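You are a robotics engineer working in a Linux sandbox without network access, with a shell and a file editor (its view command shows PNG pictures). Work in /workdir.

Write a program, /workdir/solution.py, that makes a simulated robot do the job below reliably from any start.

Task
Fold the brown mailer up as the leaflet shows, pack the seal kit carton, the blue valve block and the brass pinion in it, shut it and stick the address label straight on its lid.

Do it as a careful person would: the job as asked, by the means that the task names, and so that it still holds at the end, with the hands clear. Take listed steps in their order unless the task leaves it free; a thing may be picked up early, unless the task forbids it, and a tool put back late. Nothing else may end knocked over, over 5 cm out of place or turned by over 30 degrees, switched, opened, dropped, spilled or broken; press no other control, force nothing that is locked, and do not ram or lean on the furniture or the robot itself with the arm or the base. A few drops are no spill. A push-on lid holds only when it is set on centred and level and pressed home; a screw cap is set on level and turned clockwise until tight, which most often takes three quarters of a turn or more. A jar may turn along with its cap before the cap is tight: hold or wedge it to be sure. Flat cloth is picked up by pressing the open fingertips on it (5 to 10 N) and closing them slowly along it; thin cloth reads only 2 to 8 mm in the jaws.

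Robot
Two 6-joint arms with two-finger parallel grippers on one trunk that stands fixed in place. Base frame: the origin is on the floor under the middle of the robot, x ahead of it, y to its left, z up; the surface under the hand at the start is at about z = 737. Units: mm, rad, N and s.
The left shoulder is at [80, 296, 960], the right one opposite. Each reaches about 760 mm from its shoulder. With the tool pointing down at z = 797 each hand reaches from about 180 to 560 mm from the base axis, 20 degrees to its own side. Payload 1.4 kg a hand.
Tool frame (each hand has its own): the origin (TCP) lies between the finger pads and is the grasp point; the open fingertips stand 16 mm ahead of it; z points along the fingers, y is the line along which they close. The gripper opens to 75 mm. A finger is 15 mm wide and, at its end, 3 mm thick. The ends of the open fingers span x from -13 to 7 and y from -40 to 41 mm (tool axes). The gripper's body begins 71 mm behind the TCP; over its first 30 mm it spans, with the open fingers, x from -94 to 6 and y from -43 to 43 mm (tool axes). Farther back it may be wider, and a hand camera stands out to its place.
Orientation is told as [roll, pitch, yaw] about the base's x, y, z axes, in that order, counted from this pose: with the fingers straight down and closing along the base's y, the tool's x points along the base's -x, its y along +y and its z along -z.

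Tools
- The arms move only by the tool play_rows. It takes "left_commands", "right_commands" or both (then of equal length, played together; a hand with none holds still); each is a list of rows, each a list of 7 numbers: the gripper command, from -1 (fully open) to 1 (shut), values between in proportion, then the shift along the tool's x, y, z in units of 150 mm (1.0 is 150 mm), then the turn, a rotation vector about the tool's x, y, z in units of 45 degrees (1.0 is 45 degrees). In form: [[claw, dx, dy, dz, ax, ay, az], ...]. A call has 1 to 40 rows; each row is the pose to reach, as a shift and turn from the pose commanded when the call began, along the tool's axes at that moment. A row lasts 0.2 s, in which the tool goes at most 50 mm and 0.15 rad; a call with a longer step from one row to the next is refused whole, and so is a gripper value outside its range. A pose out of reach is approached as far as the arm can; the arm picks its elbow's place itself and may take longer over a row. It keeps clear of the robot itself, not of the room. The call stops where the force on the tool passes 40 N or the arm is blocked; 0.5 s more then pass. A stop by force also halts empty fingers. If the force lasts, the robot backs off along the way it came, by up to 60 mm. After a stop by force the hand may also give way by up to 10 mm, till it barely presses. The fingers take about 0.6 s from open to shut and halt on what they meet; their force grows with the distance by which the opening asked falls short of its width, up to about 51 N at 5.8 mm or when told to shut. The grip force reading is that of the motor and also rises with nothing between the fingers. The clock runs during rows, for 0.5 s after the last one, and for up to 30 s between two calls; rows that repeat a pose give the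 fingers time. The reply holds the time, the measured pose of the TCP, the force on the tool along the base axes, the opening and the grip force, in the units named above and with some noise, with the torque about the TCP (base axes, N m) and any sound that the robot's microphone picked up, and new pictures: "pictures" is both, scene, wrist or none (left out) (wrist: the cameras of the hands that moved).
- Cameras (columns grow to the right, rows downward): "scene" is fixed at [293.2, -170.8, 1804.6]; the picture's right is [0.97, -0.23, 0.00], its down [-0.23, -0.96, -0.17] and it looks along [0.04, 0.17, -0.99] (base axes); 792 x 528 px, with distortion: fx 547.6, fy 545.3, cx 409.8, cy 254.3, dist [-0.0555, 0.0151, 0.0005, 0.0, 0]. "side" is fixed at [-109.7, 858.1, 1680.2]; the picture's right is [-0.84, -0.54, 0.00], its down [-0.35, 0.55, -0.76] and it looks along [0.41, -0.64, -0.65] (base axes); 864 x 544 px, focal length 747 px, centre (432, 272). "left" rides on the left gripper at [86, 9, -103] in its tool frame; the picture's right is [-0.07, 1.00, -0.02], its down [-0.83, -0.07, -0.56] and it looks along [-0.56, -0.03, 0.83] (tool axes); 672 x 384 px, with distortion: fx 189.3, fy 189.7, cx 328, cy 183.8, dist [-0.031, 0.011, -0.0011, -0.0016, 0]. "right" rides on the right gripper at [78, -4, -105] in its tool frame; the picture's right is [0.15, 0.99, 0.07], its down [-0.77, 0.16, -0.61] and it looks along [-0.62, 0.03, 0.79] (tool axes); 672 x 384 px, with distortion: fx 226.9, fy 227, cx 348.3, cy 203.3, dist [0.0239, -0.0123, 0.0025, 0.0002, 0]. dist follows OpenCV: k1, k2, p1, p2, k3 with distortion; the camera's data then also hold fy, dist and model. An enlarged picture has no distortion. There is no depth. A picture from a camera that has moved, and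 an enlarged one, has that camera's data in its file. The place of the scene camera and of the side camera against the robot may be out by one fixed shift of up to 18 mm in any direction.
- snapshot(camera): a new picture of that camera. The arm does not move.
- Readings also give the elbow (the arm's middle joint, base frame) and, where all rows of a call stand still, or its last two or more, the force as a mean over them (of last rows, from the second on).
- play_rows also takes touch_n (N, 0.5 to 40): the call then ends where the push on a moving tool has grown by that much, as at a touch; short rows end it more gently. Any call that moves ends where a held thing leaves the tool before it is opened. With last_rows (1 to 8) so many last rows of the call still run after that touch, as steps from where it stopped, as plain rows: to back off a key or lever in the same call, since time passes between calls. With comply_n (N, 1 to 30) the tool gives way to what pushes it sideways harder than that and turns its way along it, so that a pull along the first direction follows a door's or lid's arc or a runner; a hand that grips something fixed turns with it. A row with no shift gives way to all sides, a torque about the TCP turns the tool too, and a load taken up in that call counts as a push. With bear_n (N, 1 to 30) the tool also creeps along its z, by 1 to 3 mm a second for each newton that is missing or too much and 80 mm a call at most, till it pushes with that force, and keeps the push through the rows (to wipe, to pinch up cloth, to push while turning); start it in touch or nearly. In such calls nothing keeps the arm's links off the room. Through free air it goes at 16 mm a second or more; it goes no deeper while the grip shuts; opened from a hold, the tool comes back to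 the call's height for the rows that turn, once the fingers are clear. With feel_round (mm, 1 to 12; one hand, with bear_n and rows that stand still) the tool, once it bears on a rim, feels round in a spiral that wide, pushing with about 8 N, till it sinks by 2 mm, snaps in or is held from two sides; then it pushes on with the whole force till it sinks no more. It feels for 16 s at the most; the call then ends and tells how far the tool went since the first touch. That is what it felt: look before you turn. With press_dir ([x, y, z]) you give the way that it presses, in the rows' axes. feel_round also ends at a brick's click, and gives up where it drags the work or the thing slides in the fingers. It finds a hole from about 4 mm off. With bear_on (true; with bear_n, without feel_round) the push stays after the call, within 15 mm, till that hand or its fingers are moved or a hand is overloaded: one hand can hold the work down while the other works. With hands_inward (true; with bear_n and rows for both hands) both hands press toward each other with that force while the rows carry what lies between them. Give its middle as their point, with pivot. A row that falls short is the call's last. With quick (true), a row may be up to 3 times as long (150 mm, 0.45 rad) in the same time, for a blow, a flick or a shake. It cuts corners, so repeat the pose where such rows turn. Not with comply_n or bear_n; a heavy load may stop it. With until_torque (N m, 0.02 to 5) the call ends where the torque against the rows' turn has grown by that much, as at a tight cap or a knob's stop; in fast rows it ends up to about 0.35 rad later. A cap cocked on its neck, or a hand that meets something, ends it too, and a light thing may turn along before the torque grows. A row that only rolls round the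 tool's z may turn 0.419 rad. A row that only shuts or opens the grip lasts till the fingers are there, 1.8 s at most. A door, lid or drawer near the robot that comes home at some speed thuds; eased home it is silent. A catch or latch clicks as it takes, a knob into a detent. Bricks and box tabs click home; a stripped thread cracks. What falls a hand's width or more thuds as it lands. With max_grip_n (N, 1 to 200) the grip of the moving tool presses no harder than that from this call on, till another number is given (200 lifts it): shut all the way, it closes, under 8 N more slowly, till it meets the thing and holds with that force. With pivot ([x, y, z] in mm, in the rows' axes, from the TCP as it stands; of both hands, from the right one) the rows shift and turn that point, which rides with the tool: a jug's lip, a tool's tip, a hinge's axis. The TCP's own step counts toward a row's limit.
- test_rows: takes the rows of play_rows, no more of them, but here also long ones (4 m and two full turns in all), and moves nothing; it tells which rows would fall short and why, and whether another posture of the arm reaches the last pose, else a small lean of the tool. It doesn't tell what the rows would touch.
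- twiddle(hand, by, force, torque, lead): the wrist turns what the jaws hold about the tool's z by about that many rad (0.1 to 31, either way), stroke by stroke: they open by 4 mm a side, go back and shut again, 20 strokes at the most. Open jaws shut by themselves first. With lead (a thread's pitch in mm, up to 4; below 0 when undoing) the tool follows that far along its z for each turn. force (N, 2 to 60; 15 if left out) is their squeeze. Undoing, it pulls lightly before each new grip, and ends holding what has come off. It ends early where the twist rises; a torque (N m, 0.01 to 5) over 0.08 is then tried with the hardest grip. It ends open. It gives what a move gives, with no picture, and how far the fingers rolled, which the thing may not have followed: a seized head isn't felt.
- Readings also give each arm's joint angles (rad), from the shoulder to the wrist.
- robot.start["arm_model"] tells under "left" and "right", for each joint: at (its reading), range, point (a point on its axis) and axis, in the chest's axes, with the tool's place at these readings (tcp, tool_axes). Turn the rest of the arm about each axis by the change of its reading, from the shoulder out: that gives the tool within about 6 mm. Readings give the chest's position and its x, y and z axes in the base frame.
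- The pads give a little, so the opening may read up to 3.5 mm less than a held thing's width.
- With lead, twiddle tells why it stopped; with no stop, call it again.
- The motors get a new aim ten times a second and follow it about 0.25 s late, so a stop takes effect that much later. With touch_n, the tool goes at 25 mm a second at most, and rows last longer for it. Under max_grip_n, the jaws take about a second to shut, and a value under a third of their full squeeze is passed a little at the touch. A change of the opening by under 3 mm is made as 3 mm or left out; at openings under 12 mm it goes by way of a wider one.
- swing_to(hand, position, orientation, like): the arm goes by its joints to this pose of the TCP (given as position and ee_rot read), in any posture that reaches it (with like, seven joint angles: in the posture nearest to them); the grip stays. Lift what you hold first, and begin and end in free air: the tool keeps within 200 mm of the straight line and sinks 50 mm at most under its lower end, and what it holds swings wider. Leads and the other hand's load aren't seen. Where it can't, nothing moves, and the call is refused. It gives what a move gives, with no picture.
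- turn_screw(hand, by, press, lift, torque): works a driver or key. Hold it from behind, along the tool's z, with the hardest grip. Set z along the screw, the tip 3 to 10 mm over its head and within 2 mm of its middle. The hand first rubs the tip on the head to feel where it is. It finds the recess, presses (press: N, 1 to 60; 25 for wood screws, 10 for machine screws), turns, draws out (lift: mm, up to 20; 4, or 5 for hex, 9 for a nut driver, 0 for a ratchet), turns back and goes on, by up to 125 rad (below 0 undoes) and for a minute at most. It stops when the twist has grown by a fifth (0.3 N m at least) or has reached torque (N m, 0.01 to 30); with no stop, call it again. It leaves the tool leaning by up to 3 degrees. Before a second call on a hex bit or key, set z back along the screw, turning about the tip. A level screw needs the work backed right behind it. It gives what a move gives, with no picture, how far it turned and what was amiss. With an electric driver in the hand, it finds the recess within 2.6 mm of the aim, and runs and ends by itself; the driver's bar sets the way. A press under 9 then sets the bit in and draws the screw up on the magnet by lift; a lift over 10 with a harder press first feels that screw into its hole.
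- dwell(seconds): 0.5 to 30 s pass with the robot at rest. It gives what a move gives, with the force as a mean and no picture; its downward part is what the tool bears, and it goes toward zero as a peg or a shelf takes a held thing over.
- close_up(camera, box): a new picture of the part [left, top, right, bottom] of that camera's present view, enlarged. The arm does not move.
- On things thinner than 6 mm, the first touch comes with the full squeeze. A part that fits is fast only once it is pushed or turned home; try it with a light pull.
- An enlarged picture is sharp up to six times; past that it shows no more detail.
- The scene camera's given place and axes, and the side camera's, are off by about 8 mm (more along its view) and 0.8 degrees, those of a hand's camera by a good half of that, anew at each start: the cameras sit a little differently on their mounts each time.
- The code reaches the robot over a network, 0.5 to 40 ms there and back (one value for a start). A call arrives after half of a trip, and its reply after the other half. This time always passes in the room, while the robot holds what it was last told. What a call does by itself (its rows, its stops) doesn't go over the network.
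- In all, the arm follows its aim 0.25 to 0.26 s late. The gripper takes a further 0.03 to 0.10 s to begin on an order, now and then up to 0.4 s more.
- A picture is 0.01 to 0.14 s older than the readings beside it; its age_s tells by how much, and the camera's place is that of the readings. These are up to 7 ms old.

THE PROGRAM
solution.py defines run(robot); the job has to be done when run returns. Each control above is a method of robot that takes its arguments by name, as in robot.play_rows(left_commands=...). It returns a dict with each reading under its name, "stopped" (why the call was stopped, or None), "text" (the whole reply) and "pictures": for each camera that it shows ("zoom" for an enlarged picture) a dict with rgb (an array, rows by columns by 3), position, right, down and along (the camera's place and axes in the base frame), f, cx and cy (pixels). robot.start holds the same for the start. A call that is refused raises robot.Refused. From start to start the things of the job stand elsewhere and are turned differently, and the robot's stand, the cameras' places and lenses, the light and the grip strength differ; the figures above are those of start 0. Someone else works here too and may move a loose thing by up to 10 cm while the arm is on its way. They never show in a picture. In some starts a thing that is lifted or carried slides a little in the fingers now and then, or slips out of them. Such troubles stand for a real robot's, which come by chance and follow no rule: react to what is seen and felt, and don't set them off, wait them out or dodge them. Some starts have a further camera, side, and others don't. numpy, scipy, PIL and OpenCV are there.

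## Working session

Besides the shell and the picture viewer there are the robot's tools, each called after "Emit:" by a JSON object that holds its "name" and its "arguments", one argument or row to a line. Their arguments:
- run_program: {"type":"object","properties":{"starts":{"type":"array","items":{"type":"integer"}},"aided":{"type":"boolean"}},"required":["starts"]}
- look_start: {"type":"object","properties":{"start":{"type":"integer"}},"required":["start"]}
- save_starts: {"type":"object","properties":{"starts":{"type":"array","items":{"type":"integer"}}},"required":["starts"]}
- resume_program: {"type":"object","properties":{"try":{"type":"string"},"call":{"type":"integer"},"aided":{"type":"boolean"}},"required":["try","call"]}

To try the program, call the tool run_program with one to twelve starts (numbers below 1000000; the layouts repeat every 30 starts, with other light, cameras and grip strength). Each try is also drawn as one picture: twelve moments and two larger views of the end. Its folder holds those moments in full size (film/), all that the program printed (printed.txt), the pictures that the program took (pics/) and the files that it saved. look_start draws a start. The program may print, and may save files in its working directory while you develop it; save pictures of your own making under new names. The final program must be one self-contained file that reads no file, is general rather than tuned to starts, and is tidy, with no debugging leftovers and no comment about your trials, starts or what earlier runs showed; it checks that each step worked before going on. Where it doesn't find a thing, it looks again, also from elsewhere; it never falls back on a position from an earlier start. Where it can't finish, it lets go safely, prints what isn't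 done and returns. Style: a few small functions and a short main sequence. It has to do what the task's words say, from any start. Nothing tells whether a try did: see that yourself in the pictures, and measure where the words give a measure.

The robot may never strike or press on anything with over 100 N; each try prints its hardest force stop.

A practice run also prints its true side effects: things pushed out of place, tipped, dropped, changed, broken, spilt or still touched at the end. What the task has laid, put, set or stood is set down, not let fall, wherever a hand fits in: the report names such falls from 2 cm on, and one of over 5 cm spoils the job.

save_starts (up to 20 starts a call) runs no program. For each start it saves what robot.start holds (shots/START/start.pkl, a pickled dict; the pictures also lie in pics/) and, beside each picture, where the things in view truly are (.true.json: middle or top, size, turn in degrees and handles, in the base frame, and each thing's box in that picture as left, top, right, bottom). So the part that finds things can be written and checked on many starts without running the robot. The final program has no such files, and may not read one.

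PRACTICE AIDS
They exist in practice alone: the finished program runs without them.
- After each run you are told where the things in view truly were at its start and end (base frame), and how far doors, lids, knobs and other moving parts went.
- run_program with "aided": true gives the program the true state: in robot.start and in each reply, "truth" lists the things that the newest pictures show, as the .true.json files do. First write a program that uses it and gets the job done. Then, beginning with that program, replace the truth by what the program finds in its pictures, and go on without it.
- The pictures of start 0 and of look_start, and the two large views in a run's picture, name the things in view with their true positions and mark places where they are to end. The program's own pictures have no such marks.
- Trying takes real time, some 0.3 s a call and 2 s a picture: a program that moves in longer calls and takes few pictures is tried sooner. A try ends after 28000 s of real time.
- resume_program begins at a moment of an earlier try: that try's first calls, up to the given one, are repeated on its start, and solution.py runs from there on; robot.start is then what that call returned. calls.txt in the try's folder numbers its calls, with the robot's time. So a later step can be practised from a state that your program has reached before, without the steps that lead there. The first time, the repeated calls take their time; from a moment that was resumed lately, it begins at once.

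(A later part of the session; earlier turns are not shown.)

```bash
cd /workdir && wc -l src/*.py && cat mk mkfinal
```

```text
  187 src/bench.py
  134 src/dev.py
  199 src/find.py
  244 src/fold.py
  122 src/kin.py
  103 src/label.py
   68 src/main.py
  143 src/model.py
  162 src/motion.py
  161 src/pack.py
  111 src/shut.py
  168 src/vision.py
 1802 total
#!/usr/bin/env python3
# mk exp.py [stop=STAGE] [from=RUN:STAGE]
import zlib,sys,os,base64,pickle
os.chdir('/workdir'); o=dict(a.split('=') for a in sys.argv[1:] if '=' in a); fs=[a for a in sys.argv[1:] if '=' not in a]
s=''.join(open(f).read() for f in [f'src/{n}.py' for n in 'kin motion model vision bench find fold pack shut label main dev'.split() if os.path.exists(f'src/{n}.py')]+fs)
res=None
if 'from' in o:
    run,st=o['from'].split(':'); b=open(f'runs/{run}/ck_{st}.pkl','rb').read(); res=(o.get('as',st),base64.b64encode(b).decode()); print('resume',run,'call',pickle.loads(zlib.decompress(b))['call'])
s+=f'\nRESUME={res!r}\nSTOP={o.get("stop")!r}\n'
open('solution.py','w').write(s); compile(s,'solution.py','exec'); os.system('date')
#!/usr/bin/env python3
import re,os
os.chdir('/workdir')
s='"""Folds the mailer, packs the three parts in it, shuts it and sticks the address label on its lid."""\n'
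s+=''.join(open(f'src/{n}.py').read() for n in 'kin motion model vision bench find fold pack shut label main'.split())
s=''.join(l.replace('#FINAL ','') for l in s.splitlines(True) if not l.rstrip().endswith('#DEV'))
open('solution.py','w').write(s); open('final.py','w').write(s); compile(s,'solution.py','exec')
assert not re.search(r'(?<![.\w])(log|state|shot|keep|save|spotted|located)\(',s)
print(len(s.splitlines()),'lines; longest',max(map(len,s.splitlines()))); os.system('date')
```

```bash
cd /workdir && cat src/kin.py src/motion.py
```

```text
import re
from contextlib import suppress
from copy import deepcopy
from functools import partial

import cv2
import numpy as np
from scipy import ndimage
from scipy.spatial import cKDTree
from scipy.spatial.transform import Rotation

X, Y, Z = np.eye(3)
LEVEL = X + Y


class Failed(Exception):
    """A step could not be done."""


# ---------------------------------------------------------------- geometry

def vec(*a):
    return np.array(a, float)


def unit(v):
    return np.asarray(v) / np.linalg.norm(v, axis=-1, keepdims=True)


def dot(a, b):
    return (a * b).sum(-1)


def spin(degrees):
    """The matrix of a rotation vector given in degrees."""
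    return cv2.Rodrigues(np.radians(degrees))[0]


def toward(a, b, degrees):
    """The direction that lies so many degrees from a toward b."""
    return a * np.cos(np.radians(degrees)) + b * np.sin(np.radians(degrees))


def attitude(pointing, camera_side):
    """Tool axes with the fingers along `pointing` and the hand camera toward `camera_side`."""
    z = unit(pointing)
    y = unit(np.cross(z, camera_side))
    return np.column_stack([np.cross(y, z), y, z])


# ---------------------------------------------------------------- arms

DOWN = attitude(-Z, -X)
TIP = vec(-2, 0, 16)
STIFFNESS = vec(1400, 1400, 1400, 175, 175, 175)  # N mm for each degree
CHEST = vec(0, 0, 800), 0, (153, 425, 61)  # a block: its middle, heading and half sizes
BODY = [CHEST] + [(vec(60, y, 900), 0, (45, 45, 100)) for y in (300, -300)]
JOINT_RANGE = np.array([[-148, 173], [-88, 118], [24, 175], [-88, 88], [-88, 88], [-118, 118]])


def leaning(ahead, inward):
    """Tool axes with the camera toward the robot and the fingers pointing down, ahead and inward by these degrees."""
    return spin(-inward * X) @ spin(-ahead * Y) @ DOWN


def shoulder(sign):
    return vec(60, 300 * sign, 960)


def joints(sign, p, R):
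    """Joint angles in degrees that put the fingertips at these poses; sign is 1 for the left arm, -1 for the right."""
    wrist, (x, y, z) = p - R @ (TIP + (44, 0, 166.3)) - shoulder(sign), np.moveaxis(R, -1, 0)
    out = unit(wrist * LEVEL)
    across, pitch = out @ spin(-90 * Z), np.arctan2(-z @ Z, dot(z, out))
    r, h = dot(wrist, out) - 20 - 74 * np.cos(pitch), wrist @ Z + 74 * np.sin(pitch)
    upper, fore, d = 264, np.hypot(245, 60), np.clip(np.hypot(r, h), 20, 516.2)
    lift = np.arctan2(r, h) - np.arccos((upper ** 2 + d ** 2 - fore ** 2) / (2 * upper * d))
    elbow = np.pi - np.arccos((upper ** 2 + fore ** 2 - d ** 2) / (2 * upper * fore)) + np.arctan2(60, 245)
    return np.degrees([np.arctan2(out @ Y, out @ X), lift, elbow, pitch - lift - elbow + np.pi / 2,
                       np.arcsin(dot(z, across)), np.arctan2(dot(x, across), dot(y, across))]).T


def chain(sign, q):
    """A point on each joint's axis, and the axes."""
    pan = spin(q[0] * Z)
    upper, fore, wrist = (pan @ spin(a * Y) for a in np.cumsum(q[1:4]) - (0, 90, 90))
    links = [shoulder(sign), pan @ (20, 0, 0), upper @ (0, 0, 264), fore @ (245, 0, 60), wrist @ (74, 0, 0), 0 * X]
    return np.cumsum(links, axis=0), np.array([Z, pan @ Y, pan @ Y, pan @ Y, wrist @ Z, wrist @ spin(q[4] * Z) @ X])


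def bent(sign, p, R, bends):
    """Where a pose of the fingertips gets to when the joints turn on by `bends`."""
    points, axes = chain(sign, joints(sign, p, R))
    for point, axis, bend in zip(points[::-1], axes[::-1], bends[::-1]):
        turn = spin(axis * bend)
        p, R = point + turn @ (p - point), turn @ R
    return p, R


def leeway(sign, p, R):
    """Degrees that the joints have left at these poses; below zero a pose is out of reach."""
    q = joints(sign, p, R)
    stretch = 257 - 258 * np.cos(np.radians(q[..., 2] / 2 - 7))
    return np.minimum(np.minimum(q - JOINT_RANGE[:, 0], JOINT_RANGE[:, 1] - q).min(-1), stretch)


def skin(gap):
    """Points on a hand and its camera, from the fingertips and in the hand's axes."""
    half = [(x, gap / 2 + y, -d) for d, y, xs in ((0, 2, (-6, 6)), (36, 10, (-38, 8)), (72, 26, (-92, -43, 8))) for x in xs]
    half += [(8, 44, -105), (-94, 44, -105), (108, 12, -138), (96, 12, -122), (94, 12, -153), (-12, 30, -200), (-72, 30, -200)]
    return np.vstack([half, np.multiply(half, (1, -1, 1))])


def outside(points, middle, heading, half):
    """How far the nearest of the points is from an upright block."""
    return (abs((points - middle) @ spin(heading * Z)) - half).max(-1).min(-1)


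def room(blocks, sign, p, R, gap):
    """The leeway of the joints or, where that is less, half of the mm that the hand has to spare beside the blocks."""
    points = p[..., None, :] + skin(gap) @ np.swapaxes(R, -1, -2)
    return np.min([leeway(sign, p, R)] + [outside(points, *block) / 2 - 5 for block in blocks], axis=0)


def to(p=None, R=None, gap=None, force=0 * X, speed=150, wait=0):
    """A waypoint of the fingertips and the force they press with there; a pose or gap left out stays."""
    return p, R, gap, force, speed, wait


def landing(p, force):
    """Waypoints that set the fingertips down softly and then press."""
    return to(p + 12 * Z, speed=90), to(p - 8 * Z, speed=34), to(p, force=-force * Z)


class Hand:
    """One arm. `at` and `axes` tell where its fingertips are; `p`, `R`, `gap` and `push` what they were told."""

    def __init__(self, side, reading):
        self.side, self.sign = side, 1 if side == "left" else -1
        self.error = np.zeros(17)  # joint zeros, shift and tilt of the shoulder, shift and turn of the camera
        self.rest = vec(0, 540 * self.sign, 960), attitude(-Z, -Y * self.sign)
        self.read(reading)
        self.gap, self.pinching = self.width, False
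        self.relax()

    def read(self, reading):
        R = Rotation.from_euler("xyz", reading[self.side + "_ee_rot"]).as_matrix() @ DOWN
        self.reading = reading[self.side + "_position"] + R @ TIP, R
        self.width = reading[self.side + "_grip_width"]

    def relax(self):
        self.aim, self.push = self.reading, 0 * X
        self.contact = 0 * X  # from the fingertips to where the hand presses, in its own axes
        self.p, self.R = self.true(*self.aim)

    @property
    def at(self):
        return self.true(*self.reading)[0]

    @property
    def axes(self):
        return self.true(*self.reading)[1]

    @property
    def parked(self):
        return np.linalg.norm(self.p - self.rest[0]) < 20

    @property
    def force(self):
        """What the fingertips press with, reckoned from how far the joints are bent."""
        q = joints(self.sign, *self.reading)
        points, axes = chain(self.sign, q)
        return np.linalg.pinv(np.cross(axes, self.reading[0] - points) / STIFFNESS[:, None]) @ (joints(self.sign, *self.aim) - q)

    def true(self, p, R):
        """The true pose that goes with one read from the motors."""
        p, R = bent(self.sign, p, R, self.error[:6])
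        root, tilt = shoulder(self.sign), spin([*self.error[9:11], 0])
        return root + self.error[6:9] + tilt @ (p - root), tilt @ R

    def aim_for(self, p, R, force):
        """The pose to tell the motors, so that the soft joints press with `force` at the true pose (p, R)."""
        root, tilt = shoulder(self.sign), spin([*self.error[9:11], 0])
        p, R = root + (p - root - self.error[6:9]) @ tilt, tilt.T @ R
        points, axes = chain(self.sign, joints(self.sign, p, R))
        return bent(self.sign, p, R, np.cross(axes, p + R @ self.contact - points) @ force / STIFFNESS - self.error[:6])

    def order(self, p, R, gap, force):
        """The same, but kept off the robot's chest."""
        p, R = self.aim_for(p, R, force)
        return p + max(0, 11 - outside(p + skin(gap) @ R.T, *CHEST)) * X, R

    def steps(self, waypoints, start=None):
        """One (place, axes, gap, force) for each row along the waypoints."""
        steps = [start or (self.p, self.R, self.gap, self.push)]
        for *goal, speed, wait in waypoints:
            p, R, gap, force = steps[-1]
            p1, R1, gap1, force1 = (old if new is None else new for old, new in zip(steps[-1], goal))
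            turn = Rotation.from_matrix(R.T @ R1).as_rotvec(degrees=True)
            (a, A), (b, B) = self.aim_for(p, R, force), self.aim_for(p1, R1, force1)
            count = max(np.linalg.norm(p1 - p) / (0.2 * speed), np.linalg.norm(b - a) / 35,
                        Rotation.from_matrix(A.T @ B).magnitude() / 0.12, abs(gap1 - gap) / 25, 1)
            for k in np.linspace(0, 1, int(np.ceil(count)) + 1)[1:]:
                steps.append((p + (p1 - p) * k, R @ spin(turn * k), gap + (gap1 - gap) * k, force + (force1 - force) * k))
            steps += steps[-1:] * round(wait / 0.2)
        return steps[1:]

    def room_along(self, waypoints, blocks):
        return min(room(blocks, self.sign, *pose, gap)
                   for p, R, gap, force in self.steps(waypoints, waypoints[0][:4]) for pose in ((p, R), self.aim_for(p, R, force)))

    def row(self, *step):
        (p0, R0), (p, R), gap = self.aim, self.order(*step), step[2]
        shift = (p - R @ TIP - p0 + R0 @ TIP) @ R0 / 150
        turn = Rotation.from_matrix(R0.T @ R).as_rotvec(degrees=True) / 45
        return [float(v) for v in (np.clip(1 - gap / 37.5, -1, 1), *shift, *turn)]


class Arms:
    def __init__(self, robot):
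        self.robot, self.heard = robot, ""
        self.left, self.right = self.hands = [Hand(side, robot.start) for side in ("left", "right")]

    def note(self, reply):
        """Takes the readings from a reply. Whether a thing has left the fingers is judged by their width."""
        self.heard += reply["text"]
        for hand in self.hands:
            hand.read(reply)
            if reply["stopped"]:
                hand.relax()
        if reply["stopped"] and "left the tool" not in reply["stopped"]:
            raise Failed(reply["stopped"])
        if any(float(mm) > 12 for mm in re.findall(r"short by ([\d.]+) mm", reply["text"])):
            raise Failed("a pose was out of reach")
        for hand in self.hands:
            if hand.pinching and (hand.gap or hand.width < 0.8):
                hand.pinching = False
                if not hand.gap:
                    raise Failed("the card has slipped out of the fingers")

    def swing(self, hand, p, R, detour=True):
        """Goes through free air by the joints."""
        place, axes = aim = hand.order(p, R, hand.gap, 0 * X)
        angles = Rotation.from_matrix(axes @ DOWN).as_euler("xyz")
        try:
            self.note(self.robot.swing_to(hand=hand.side, position=(place - axes @ TIP).tolist(), orientation=angles.tolist()))
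        except self.robot.Refused as refusal:
            if not detour:
                raise Failed(refusal) from None
            for pose in (vec(300, 380 * hand.sign, 940), DOWN), (p, R):
                self.swing(hand, *pose, detour=False)
        hand.p, hand.R, hand.push, hand.aim = p, R, 0 * X, aim

    def move(self, paths, **options):
        """Plays {hand: waypoints} together."""
        self.play({hand: hand.steps(path) for hand, path in paths.items()}, **options)

    def play(self, steps, **options):
        """Plays {hand: steps}, in as many calls as it takes."""
        count = min(max(map(len, steps.values())), 40)
        part = {hand: steps.get(hand) or hand.steps([to(force=None)]) for hand in self.hands}
        part = {hand: (s + s[-1:] * count)[:count] for hand, s in part.items()}
        try:
            reply = self.robot.play_rows(**{h.side + "_commands": [h.row(*step) for step in s] for h, s in part.items()}, **options)
        except self.robot.Refused as refusal:
            raise Failed(refusal) from None
        done = max(map(int, re.findall(r"row (\d+)", reply["stopped"] or reply["text"])), default=count)
        if reply["stopped"] or 'short by' in reply["text"]: log('NOTE', done, count, (reply["stopped"] or re.search('(left|right) hand out.*', reply["text"])[0].replace('out of reach, approached as far as the arm can', ''))[:150])  #DEV
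        for hand, s in part.items():
            hand.p, hand.R, hand.gap, hand.push = s[done - 1]
            hand.aim = hand.order(*s[done - 1])
        self.note(reply)
        rest = {hand: hand.steps([to(*s[done - 1])] if reply["stopped"] else []) + steps.get(hand, [])[done:] for hand, s in part.items()}
        if any(rest.values()):
            self.play(rest, **options)

    def go(self, hand, *waypoints, **options):
        self.move({hand: waypoints}, **options)

    def settle(self, hand):
        """Makes up for what friction keeps a free hand short of its goal, and returns that much."""
        short = hand.p - hand.at
        self.go(hand, to(hand.p + short))
        return short
```

```bash
cd /workdir && cat src/model.py src/vision.py
```

```text
# ---------------------------------------------------------------- the mailer

def blank():
    """The panels of the flat blank: name -> (parent, the way it lies from its crease, crease, outline).
    x runs from the middle of the floor toward the lid, y to the left."""
    def across(*half):
        return np.array(half + tuple((x, -y) for x, y in half[::-1]))

    def along(*half):
        return np.array(half + tuple((-x, y) for x, y in half[::-1]))

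    panels = {"floor": (None, X, 0, across((-66.5, 108.3), (66.5, 108.3))),
              "front": ("floor", -X, 66.5, across((-138.4, 105), (-66.5, 105))),
              "back": ("floor", X, 66.5, across((66.5, 105), (139.4, 105))),
              "lid": ("back", X, 139.4, across((139.4, 97), (268.5, 97))),
              "tuck": ("lid", X, 268.5, across((268.5, 92.3), (315.6, 92.3), (329.7, 85.8), (335.6, 72.5)))}
    ear = np.array([(69.5, 105), (69.5, 166.6), (120.8, 166.6), (134.3, 141.5), (136.7, 105)])
    wing = np.array([(141.5, 97), (146.6, 114.9), (157, 130.4), (175.8, 147), (196.7, 160.3), (239.6, 160.3), (262, 97)])
    for side, s in ("left", 1), ("right", -1):
        panels[side + " front ear"] = "front", s * Y, 105, ear * (-1, s)
        panels[side + " back ear"] = "back", s * Y, 105, ear * (1, s)
        panels[side + " wing"] = "lid", s * Y, 97, wing * (1, s)
        panels[side + " outer"] = "floor", s * Y, 108.3, along((67.4, 108.3), (67.4, 181.3)) * (1, s)
        panels[side + " top"] = side + " outer", s * Y, 181.3, along((63.6, 181.3), (63.4, 188)) * (1, s)
        panels[side + " inner"] = side + " top", s * Y, 188, along((63.4, 188), (60.5, 258.4)) * (1, s)
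    return panels


PANELS = blank()


class Mailer:
    """Where the mailer lies (x, y, the table's height, heading) and how far each crease is folded."""
    thickness = 2

    def __init__(self, *pose):
        self.pose = vec(*pose)
        self.fold = {name: np.zeros(1) for name in PANELS}

    @property
    def R(self):
        return spin(self.pose[3] * Z)

    def __call__(self, *p):
        """From the mailer's axes to the robot's."""
        return self.pose[:3] + np.squeeze(p) @ self.R.T

    def local(self, p):
        return (p - self.pose[:3]) @ self.R

    def placed(self, sign, p, R, gap=None, force=0 * X, *rest):
        """Takes a waypoint from the mailer's axes, with y counted toward the hand's own side, to the robot's."""
        mirror = vec(1, sign, 1)
        axes = self.R * mirror
        return (None if p is None else self(p * mirror), None if R is None else axes @ R * mirror, gap, axes @ force, *rest)

    def folded(self, degrees, *names):
        for name in names:
            self.fold[name][:] = degrees

    def frames(self):
        """For each panel the axes and the origin that carry it from the flat blank to its place."""
        frames = {None: (self.R, self(0, 0, 1.5))}
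        for name, (parent, out, crease, _) in PANELS.items():
            R, origin = frames[parent]
            turned = R @ spin(vec(out[1], -out[0], 0) * self.fold[name])
            frames[name] = turned, origin + (R - turned) @ out * crease
        return frames

    def faces(self):
        """Each panel's corners and normal."""
        frames = self.frames()
        return [(frames[name][1] + panel[3] @ frames[name][0].T[:2], frames[name][0][:, 2]) for name, panel in PANELS.items()]

    def pattern(self):
        faces = [(self.local(corners), CARD) for corners, _ in self.faces()]
        return np.median([corners[:, 2].max() for corners, _ in faces]), 8, faces

    @staticmethod
    def edges(brown, light):
        """How much each point along some outward lines of pixels looks like the card's edge."""
        card = brown[:, :-12] > np.nanpercentile(np.append(brown[:, 0], 0.4), 65) - 0.15
        return (brown[:, 4:-8] - brown[:, 8:-4]) * card * (light[:, 12:] > 0.45 * light[:, :-12])


class Label:
    """Where the label lies: its middle, and the heading of its long side."""
    thickness = 0

    def __init__(self, *pose):
        self.pose = vec(*pose)
        self.camera_side = None  # of the hand that is to take it: 1 for left, -1 for right

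    def faces(self):
        return [(self.pose[:3] + oblong(-48, 48, -32, 32, 0) @ spin(self.pose[3] * Z).T, Z)]

    @staticmethod
    def edges(brown, light):
        return np.log(light[:, 4:-8] / light[:, 8:-4])


def oblong(x0, x1, y0, y1, z):
    return vec((x0, y0, z), (x1, y0, z), (x1, y1, z), (x0, y1, z))


def covered(faces, eye, points):
    """Which rays from the eye through these points meet one of the faces."""
    hit = np.zeros(len(points), bool)
    for corners, normal in faces:
        depth = (corners[0] - eye) @ normal / ((points - eye) @ normal + 1e-9)
        inward = np.cross(normal, np.roll(corners, -1, 0) - corners)
        sides = (eye + (points - eye) * depth[:, None]) @ inward.T - (corners * inward).sum(1)
        hit |= (depth > 0) & ((sides >= 0).all(1) | (sides <= 0).all(1))
    return hit


def rim(box):
    """Points along the mailer's outline as seen from above, and the directions out of it."""
    weights, _, _, out = silhouette(box.faces(), box(1e4 * Z), 0)
    return (weights @ np.vstack([corners for corners, _ in box.faces()]))[::4], out[::4]


def silhouette(faces, eye, thickness):
    """Points of the faces' edges that stand against the background, as weights of the corners;
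    also the shift from the middle of the card to its skin, and the directions along and out of the edges."""
    corners = np.vstack([c for c, _ in faces])
    rows, first, pick = [], 0, np.eye(len(corners))
    for face, normal in faces:
        for i in range(len(face)):
            a, b = first + i, first + (i + 1) % len(face)
            edge = corners[b] - corners[a]
            out = unit(np.cross(edge, corners[a] - eye))
            out *= np.sign(out @ (corners[a] - face.mean(0)))
            rest = normal * np.sign(normal @ out) * thickness / 2, unit(edge), out
            for k in np.linspace(0, 1, int(np.linalg.norm(edge) / 4) + 2)[1:-1]:
                rows.append((pick[a] * (1 - k) + pick[b] * k, *rest))
        first += len(face)
    weights, skin, along, out = map(np.array, zip(*rows))
    points = weights @ corners
    free = ~covered(faces, eye, points + out) & ~covered(faces, eye, points + 4 * out)
    return weights[free], skin[free], along[free], out[free]


# ---------------------------------------------------------------- seeing

ARM_SPREAD = vec(1, 1, 1, 3, 3, 3, 10, 5, 3, 0.8, 0.8, 4, 4, 4, 0.3, 0.3, 0.3)
SCENE_SPREAD = vec(25, 25, 15, 0.6, 0.6, 0.6)


class View:
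    """A picture. Its camera's place is put right by `error`, which may get better known later."""

    def __init__(self, picture, error, hand=None):
        self.data, self.error, self.hand, self.reading = picture, error, hand, hand and hand.reading
        self.rgb = cv2.GaussianBlur(picture["rgb"].astype("f"), (0, 0), 0.8)
        self.light = self.rgb.mean(2)
        self.brown = (self.rgb[..., 0] - self.rgb[..., 2]) / (self.light + 20)

    def camera(self):
        eye, axes = self.data["position"], np.column_stack([self.data[k] for k in ("right", "down", "along")])
        if not self.hand:
            return eye + self.error[:3], spin(self.error[3:]) @ axes
        (p0, R0), (p, R) = self.reading, self.hand.true(*self.reading)
        return p + R @ ((eye - p0) @ R0 + self.error[11:14]), R @ spin(self.error[14:]) @ R0.T @ axes

    def pixels(self, points):
        (eye, axes), lens = self.camera(), self.data
        d = (points - eye) @ axes
        x, y = np.moveaxis(d[..., :2] / np.maximum(d[..., 2:], 1), -1, 0).clip(-9, 9)
        r, (k1, k2, p1, p2, k3) = np.minimum(x * x + y * y, 6), lens.get("dist", np.zeros(5))
        bulge = 1 + r * (k1 + r * (k2 + r * k3))
        return np.stack([lens["cx"] + lens["f"] * (x * bulge + 2 * p1 * x * y + p2 * (r + 2 * x * x)),
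                         lens["cy"] + lens.get("fy", lens["f"]) * (y * bulge + p1 * (r + 2 * y * y) + 2 * p2 * x * y)], -1)


def sample(image, pixels):
    return cv2.remap(image, pixels.astype("f"), None, cv2.INTER_LINEAR, borderValue=(np.nan,) * 3)


def match_edges(view, thing, reach):
    """Pairs the thing's silhouette with the edges that the picture shows within `reach` pixels of it.
    Returns a function of the thing's corners that tells by how many pixels each pair misses."""
    faces = thing.faces()
    weights, skin, along, out = silhouette(faces, view.camera()[0], thing.thickness)
    points = weights @ np.vstack([c for c, _ in faces]) + skin
    here, ahead, outside = view.pixels(np.array([points, points + along, points + out]))
    normal = unit((ahead - here)[:, ::-1] * (1, -1) + 1e-9)
    normal *= np.sign((normal * (outside - here)).sum(1))[:, None]
    offsets = np.arange(-reach - 3, reach + 3.1, 0.5)
    lines = here[:, None] + offsets[:, None] * normal[:, None]
    step = np.nan_to_num(thing.edges(sample(view.brown, lines), sample(view.light, lines)))
    found = step.max(1) > 0.07
    goal = (here * normal).sum(1) + offsets[6:-6][step.argmax(1)]
    return lambda corners: ((view.pixels(weights @ corners + skin) * normal).sum(1) - goal)[found]


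def match_fingertips(views):
    """The same for a hand's open fingertips: they are what stays dark in all of its pictures."""
    view, light = views[0], np.max([v.light for v in views], axis=0)

    def tips(back=0):
        p, R = view.hand.true(*view.reading)
        return view.pixels(p + np.array([(6, 39, -back), (6, -39, -back)]) @ R.T)

    seen = []
    for tip, root in zip(tips(), tips(20)):
        near = tip + np.moveaxis(np.mgrid[-22:22:0.25, -22:22:0.25], 0, -1)
        patch = sample(light, near)
        dark = near[patch < np.percentile(patch, (3, 50)).mean()]
        ahead = dark @ unit(tip - root)
        seen.append(dark[ahead > ahead.max() - 2].mean(0))
    return lambda corners: np.tile((tips() - seen).ravel(), 100)


def align(views, thing, unknowns, reach=24, also=()):
    """Tunes the unknowns, given as (array, spread), until the thing's silhouette fits the pictures.
    Returns how many points of it lie on an edge in the end."""
    spread = np.concatenate([np.broadcast_to(s, len(a)) for a, s in unknowns])
    start = np.concatenate([a for a, _ in unknowns])

    def misses(change):
        values = iter(start + change * spread)
        for array, _ in unknowns:
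            array[:] = [next(values) for _ in array]
        corners = np.vstack([c for c, _ in thing.faces()])
        return np.concatenate([pair(corners) for pair in pairs])

    change, nudges = np.zeros(len(start)), np.eye(len(start))
    for width in np.geomspace(reach, 3, 7).round():
        pairs = [match_edges(view, thing, width) for view in views] + list(also)
        miss = misses(change)
        slope = np.column_stack([misses(change + 0.01 * nudge) - miss for nudge in nudges]) / 0.01
        step = 0 * change
        for _ in range(6):
            weighted = slope.T / (1 + ((miss + slope @ step) * 4 / width) ** 2) / (10 * width)
            step = -np.linalg.solve(weighted @ slope + nudges, weighted @ miss + change)
        change += step
        miss = misses(change)
    return (abs(miss) < 1.5).sum()


def rough_shift(views, box):
    """By how much the mailer has to be shifted to have the most card inside its outline and the least outside."""
    (points, out), shifts = rim(box), ground(0 * X, 160, 160, 5).reshape(-1, 1, 3)
    card = [[sample(view.brown, view.pixels(points + shifts + k * out)) for k in (-24, -8, 8, 24)] for view in views]
    return shifts[np.nansum(np.einsum("vksp,k->svp", card, (1, 1, -1, -1)), axis=(1, 2)).argmax(), 0]


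def solid(outline, height, sides, top):
    return [(oblong(*outline, height * k), colour) for k, colour in ((0, sides), (0.5, sides), (1, top))]


# How the things look on a table that is GREY: height, mm for each pixel, and coloured faces.
GREY, CARD = vec(150, 150, 150), vec(190, 155, 110)
CIRCLE = np.array([toward(X, Y, a) for a in range(0, 360, 20)])
PATTERNS = {
    "label": (75, 4, solid((-24, 94, -60, 60), 75, (45, 45, 48), (82, 82, 88)) + [(oblong(-48, 48, -32, 32, 75), (195, 195, 192))]),
    "carton": (16, 2.5, solid((-35, 35, -23, 23), 16, (115, 113, 108), (205, 205, 200)) + [(oblong(-35, 35, 6, 23, 16), (85, 155, 110))]),
    "block": (16, 2.5, solid((-33, 33, -16, 16), 16, (20, 55, 125), (30, 85, 170))),
    "pinion": (16, 2.5, [(r * CIRCLE + z * Z, colour) for r, z, colour in (
        (17, 0, (80, 70, 50)), (17, 8, (80, 70, 50)), (14, 16, (175, 152, 95)), (4, 16, (80, 70, 50)))])}


def ground(middle, length, width, step):
    """A level grid of points around `middle`."""
    return middle + np.moveaxis(np.mgrid[-length / 2:length / 2:step, -width / 2:width / 2:step, :1][..., 0], 0, -1)


def table_colour(view, grid):
    pixels = view.pixels(grid)
    brown = sample(view.brown, pixels)
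    return np.nanmedian(sample(view.rgb, pixels)[brown < np.nanpercentile(brown, 30) + 0.15], axis=0)


def contrast(rgb, table):
    """How colours differ from the table's: lighter, warmer, greener, and in all. Great differences level off at 1."""
    shades = np.nan_to_num(np.log((rgb + 15) / (table + 15)), nan=-1) @ vec((0.3, 0.3, 0.3), (1, 0, -1), (-1, 2, -1)).T
    size = np.linalg.norm(shades, axis=-1, keepdims=True)
    return (np.dstack([shades, size]) / np.hypot(size, 0.3)).astype("f")


def matches(view, pattern, middle, length, width, turns, step):
    """The few best of the places `step` mm apart, as (score, place, heading)."""
    (height, coarse, faces), eye = pattern, view.camera()[0] - middle
    r = int((max(np.linalg.norm(corners[:, :2], axis=1).max() for corners, _ in faces) + 6 * coarse) / step)
    grid = ground(middle + height * Z, length + 2 * r * step, width + 2 * r * step, step)
    seen, best, headings = contrast(sample(view.rgb, view.pixels(grid)), table_colour(view, grid[::2, ::2])), -np.inf, 0
    for angle in turns:
        drawn = np.tile(GREY, (2 * r + 1, 2 * r + 1, 1))
        for corners, colour in faces:
            rays = corners @ spin(angle * Z).T - eye
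            outline = (eye + rays * (height - eye[2]) / rays[:, 2:])[:, 1::-1] / step + r
            cv2.fillPoly(drawn, [np.int32(outline * 16)], tuple(colour), shift=4)
        ideal = contrast(drawn, GREY)
        near = ndimage.distance_transform_edt(ideal[..., 3] == 0) * step < 5.5 * coarse
        score = (2 * cv2.matchTemplate(seen, ideal, cv2.TM_CCORR)
                 - cv2.matchTemplate((seen ** 2).sum(2), near.astype("f"), cv2.TM_CCORR)) / (ideal ** 2).sum()
        best, headings = np.maximum(score, best), np.where(score > best, angle, headings)
    peaks = best == ndimage.maximum_filter(best, r)
    return sorted(zip(best[peaks], grid[r:-r, r:-r][peaks] - height * Z, headings[peaks]), key=lambda f: -f[0])[:12]


def spot(view, pattern, middle, length, width, turns=range(0, 360, 12)):
    """Seeks a thing on a part of the table. Returns how well it matches (1 at best), its place and its heading."""
    step = pattern[1]
    found = [matches(view, pattern, place, 6 * step, 6 * step, heading + np.arange(-8, 9, 2), step / 2.5)[0]
             for _, place, heading in matches(view, pattern, middle, length, width, turns, step)]
    score, place, heading = max(found, key=lambda f: f[0])
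    return score, place, (heading + 180) % 360 - 180
```

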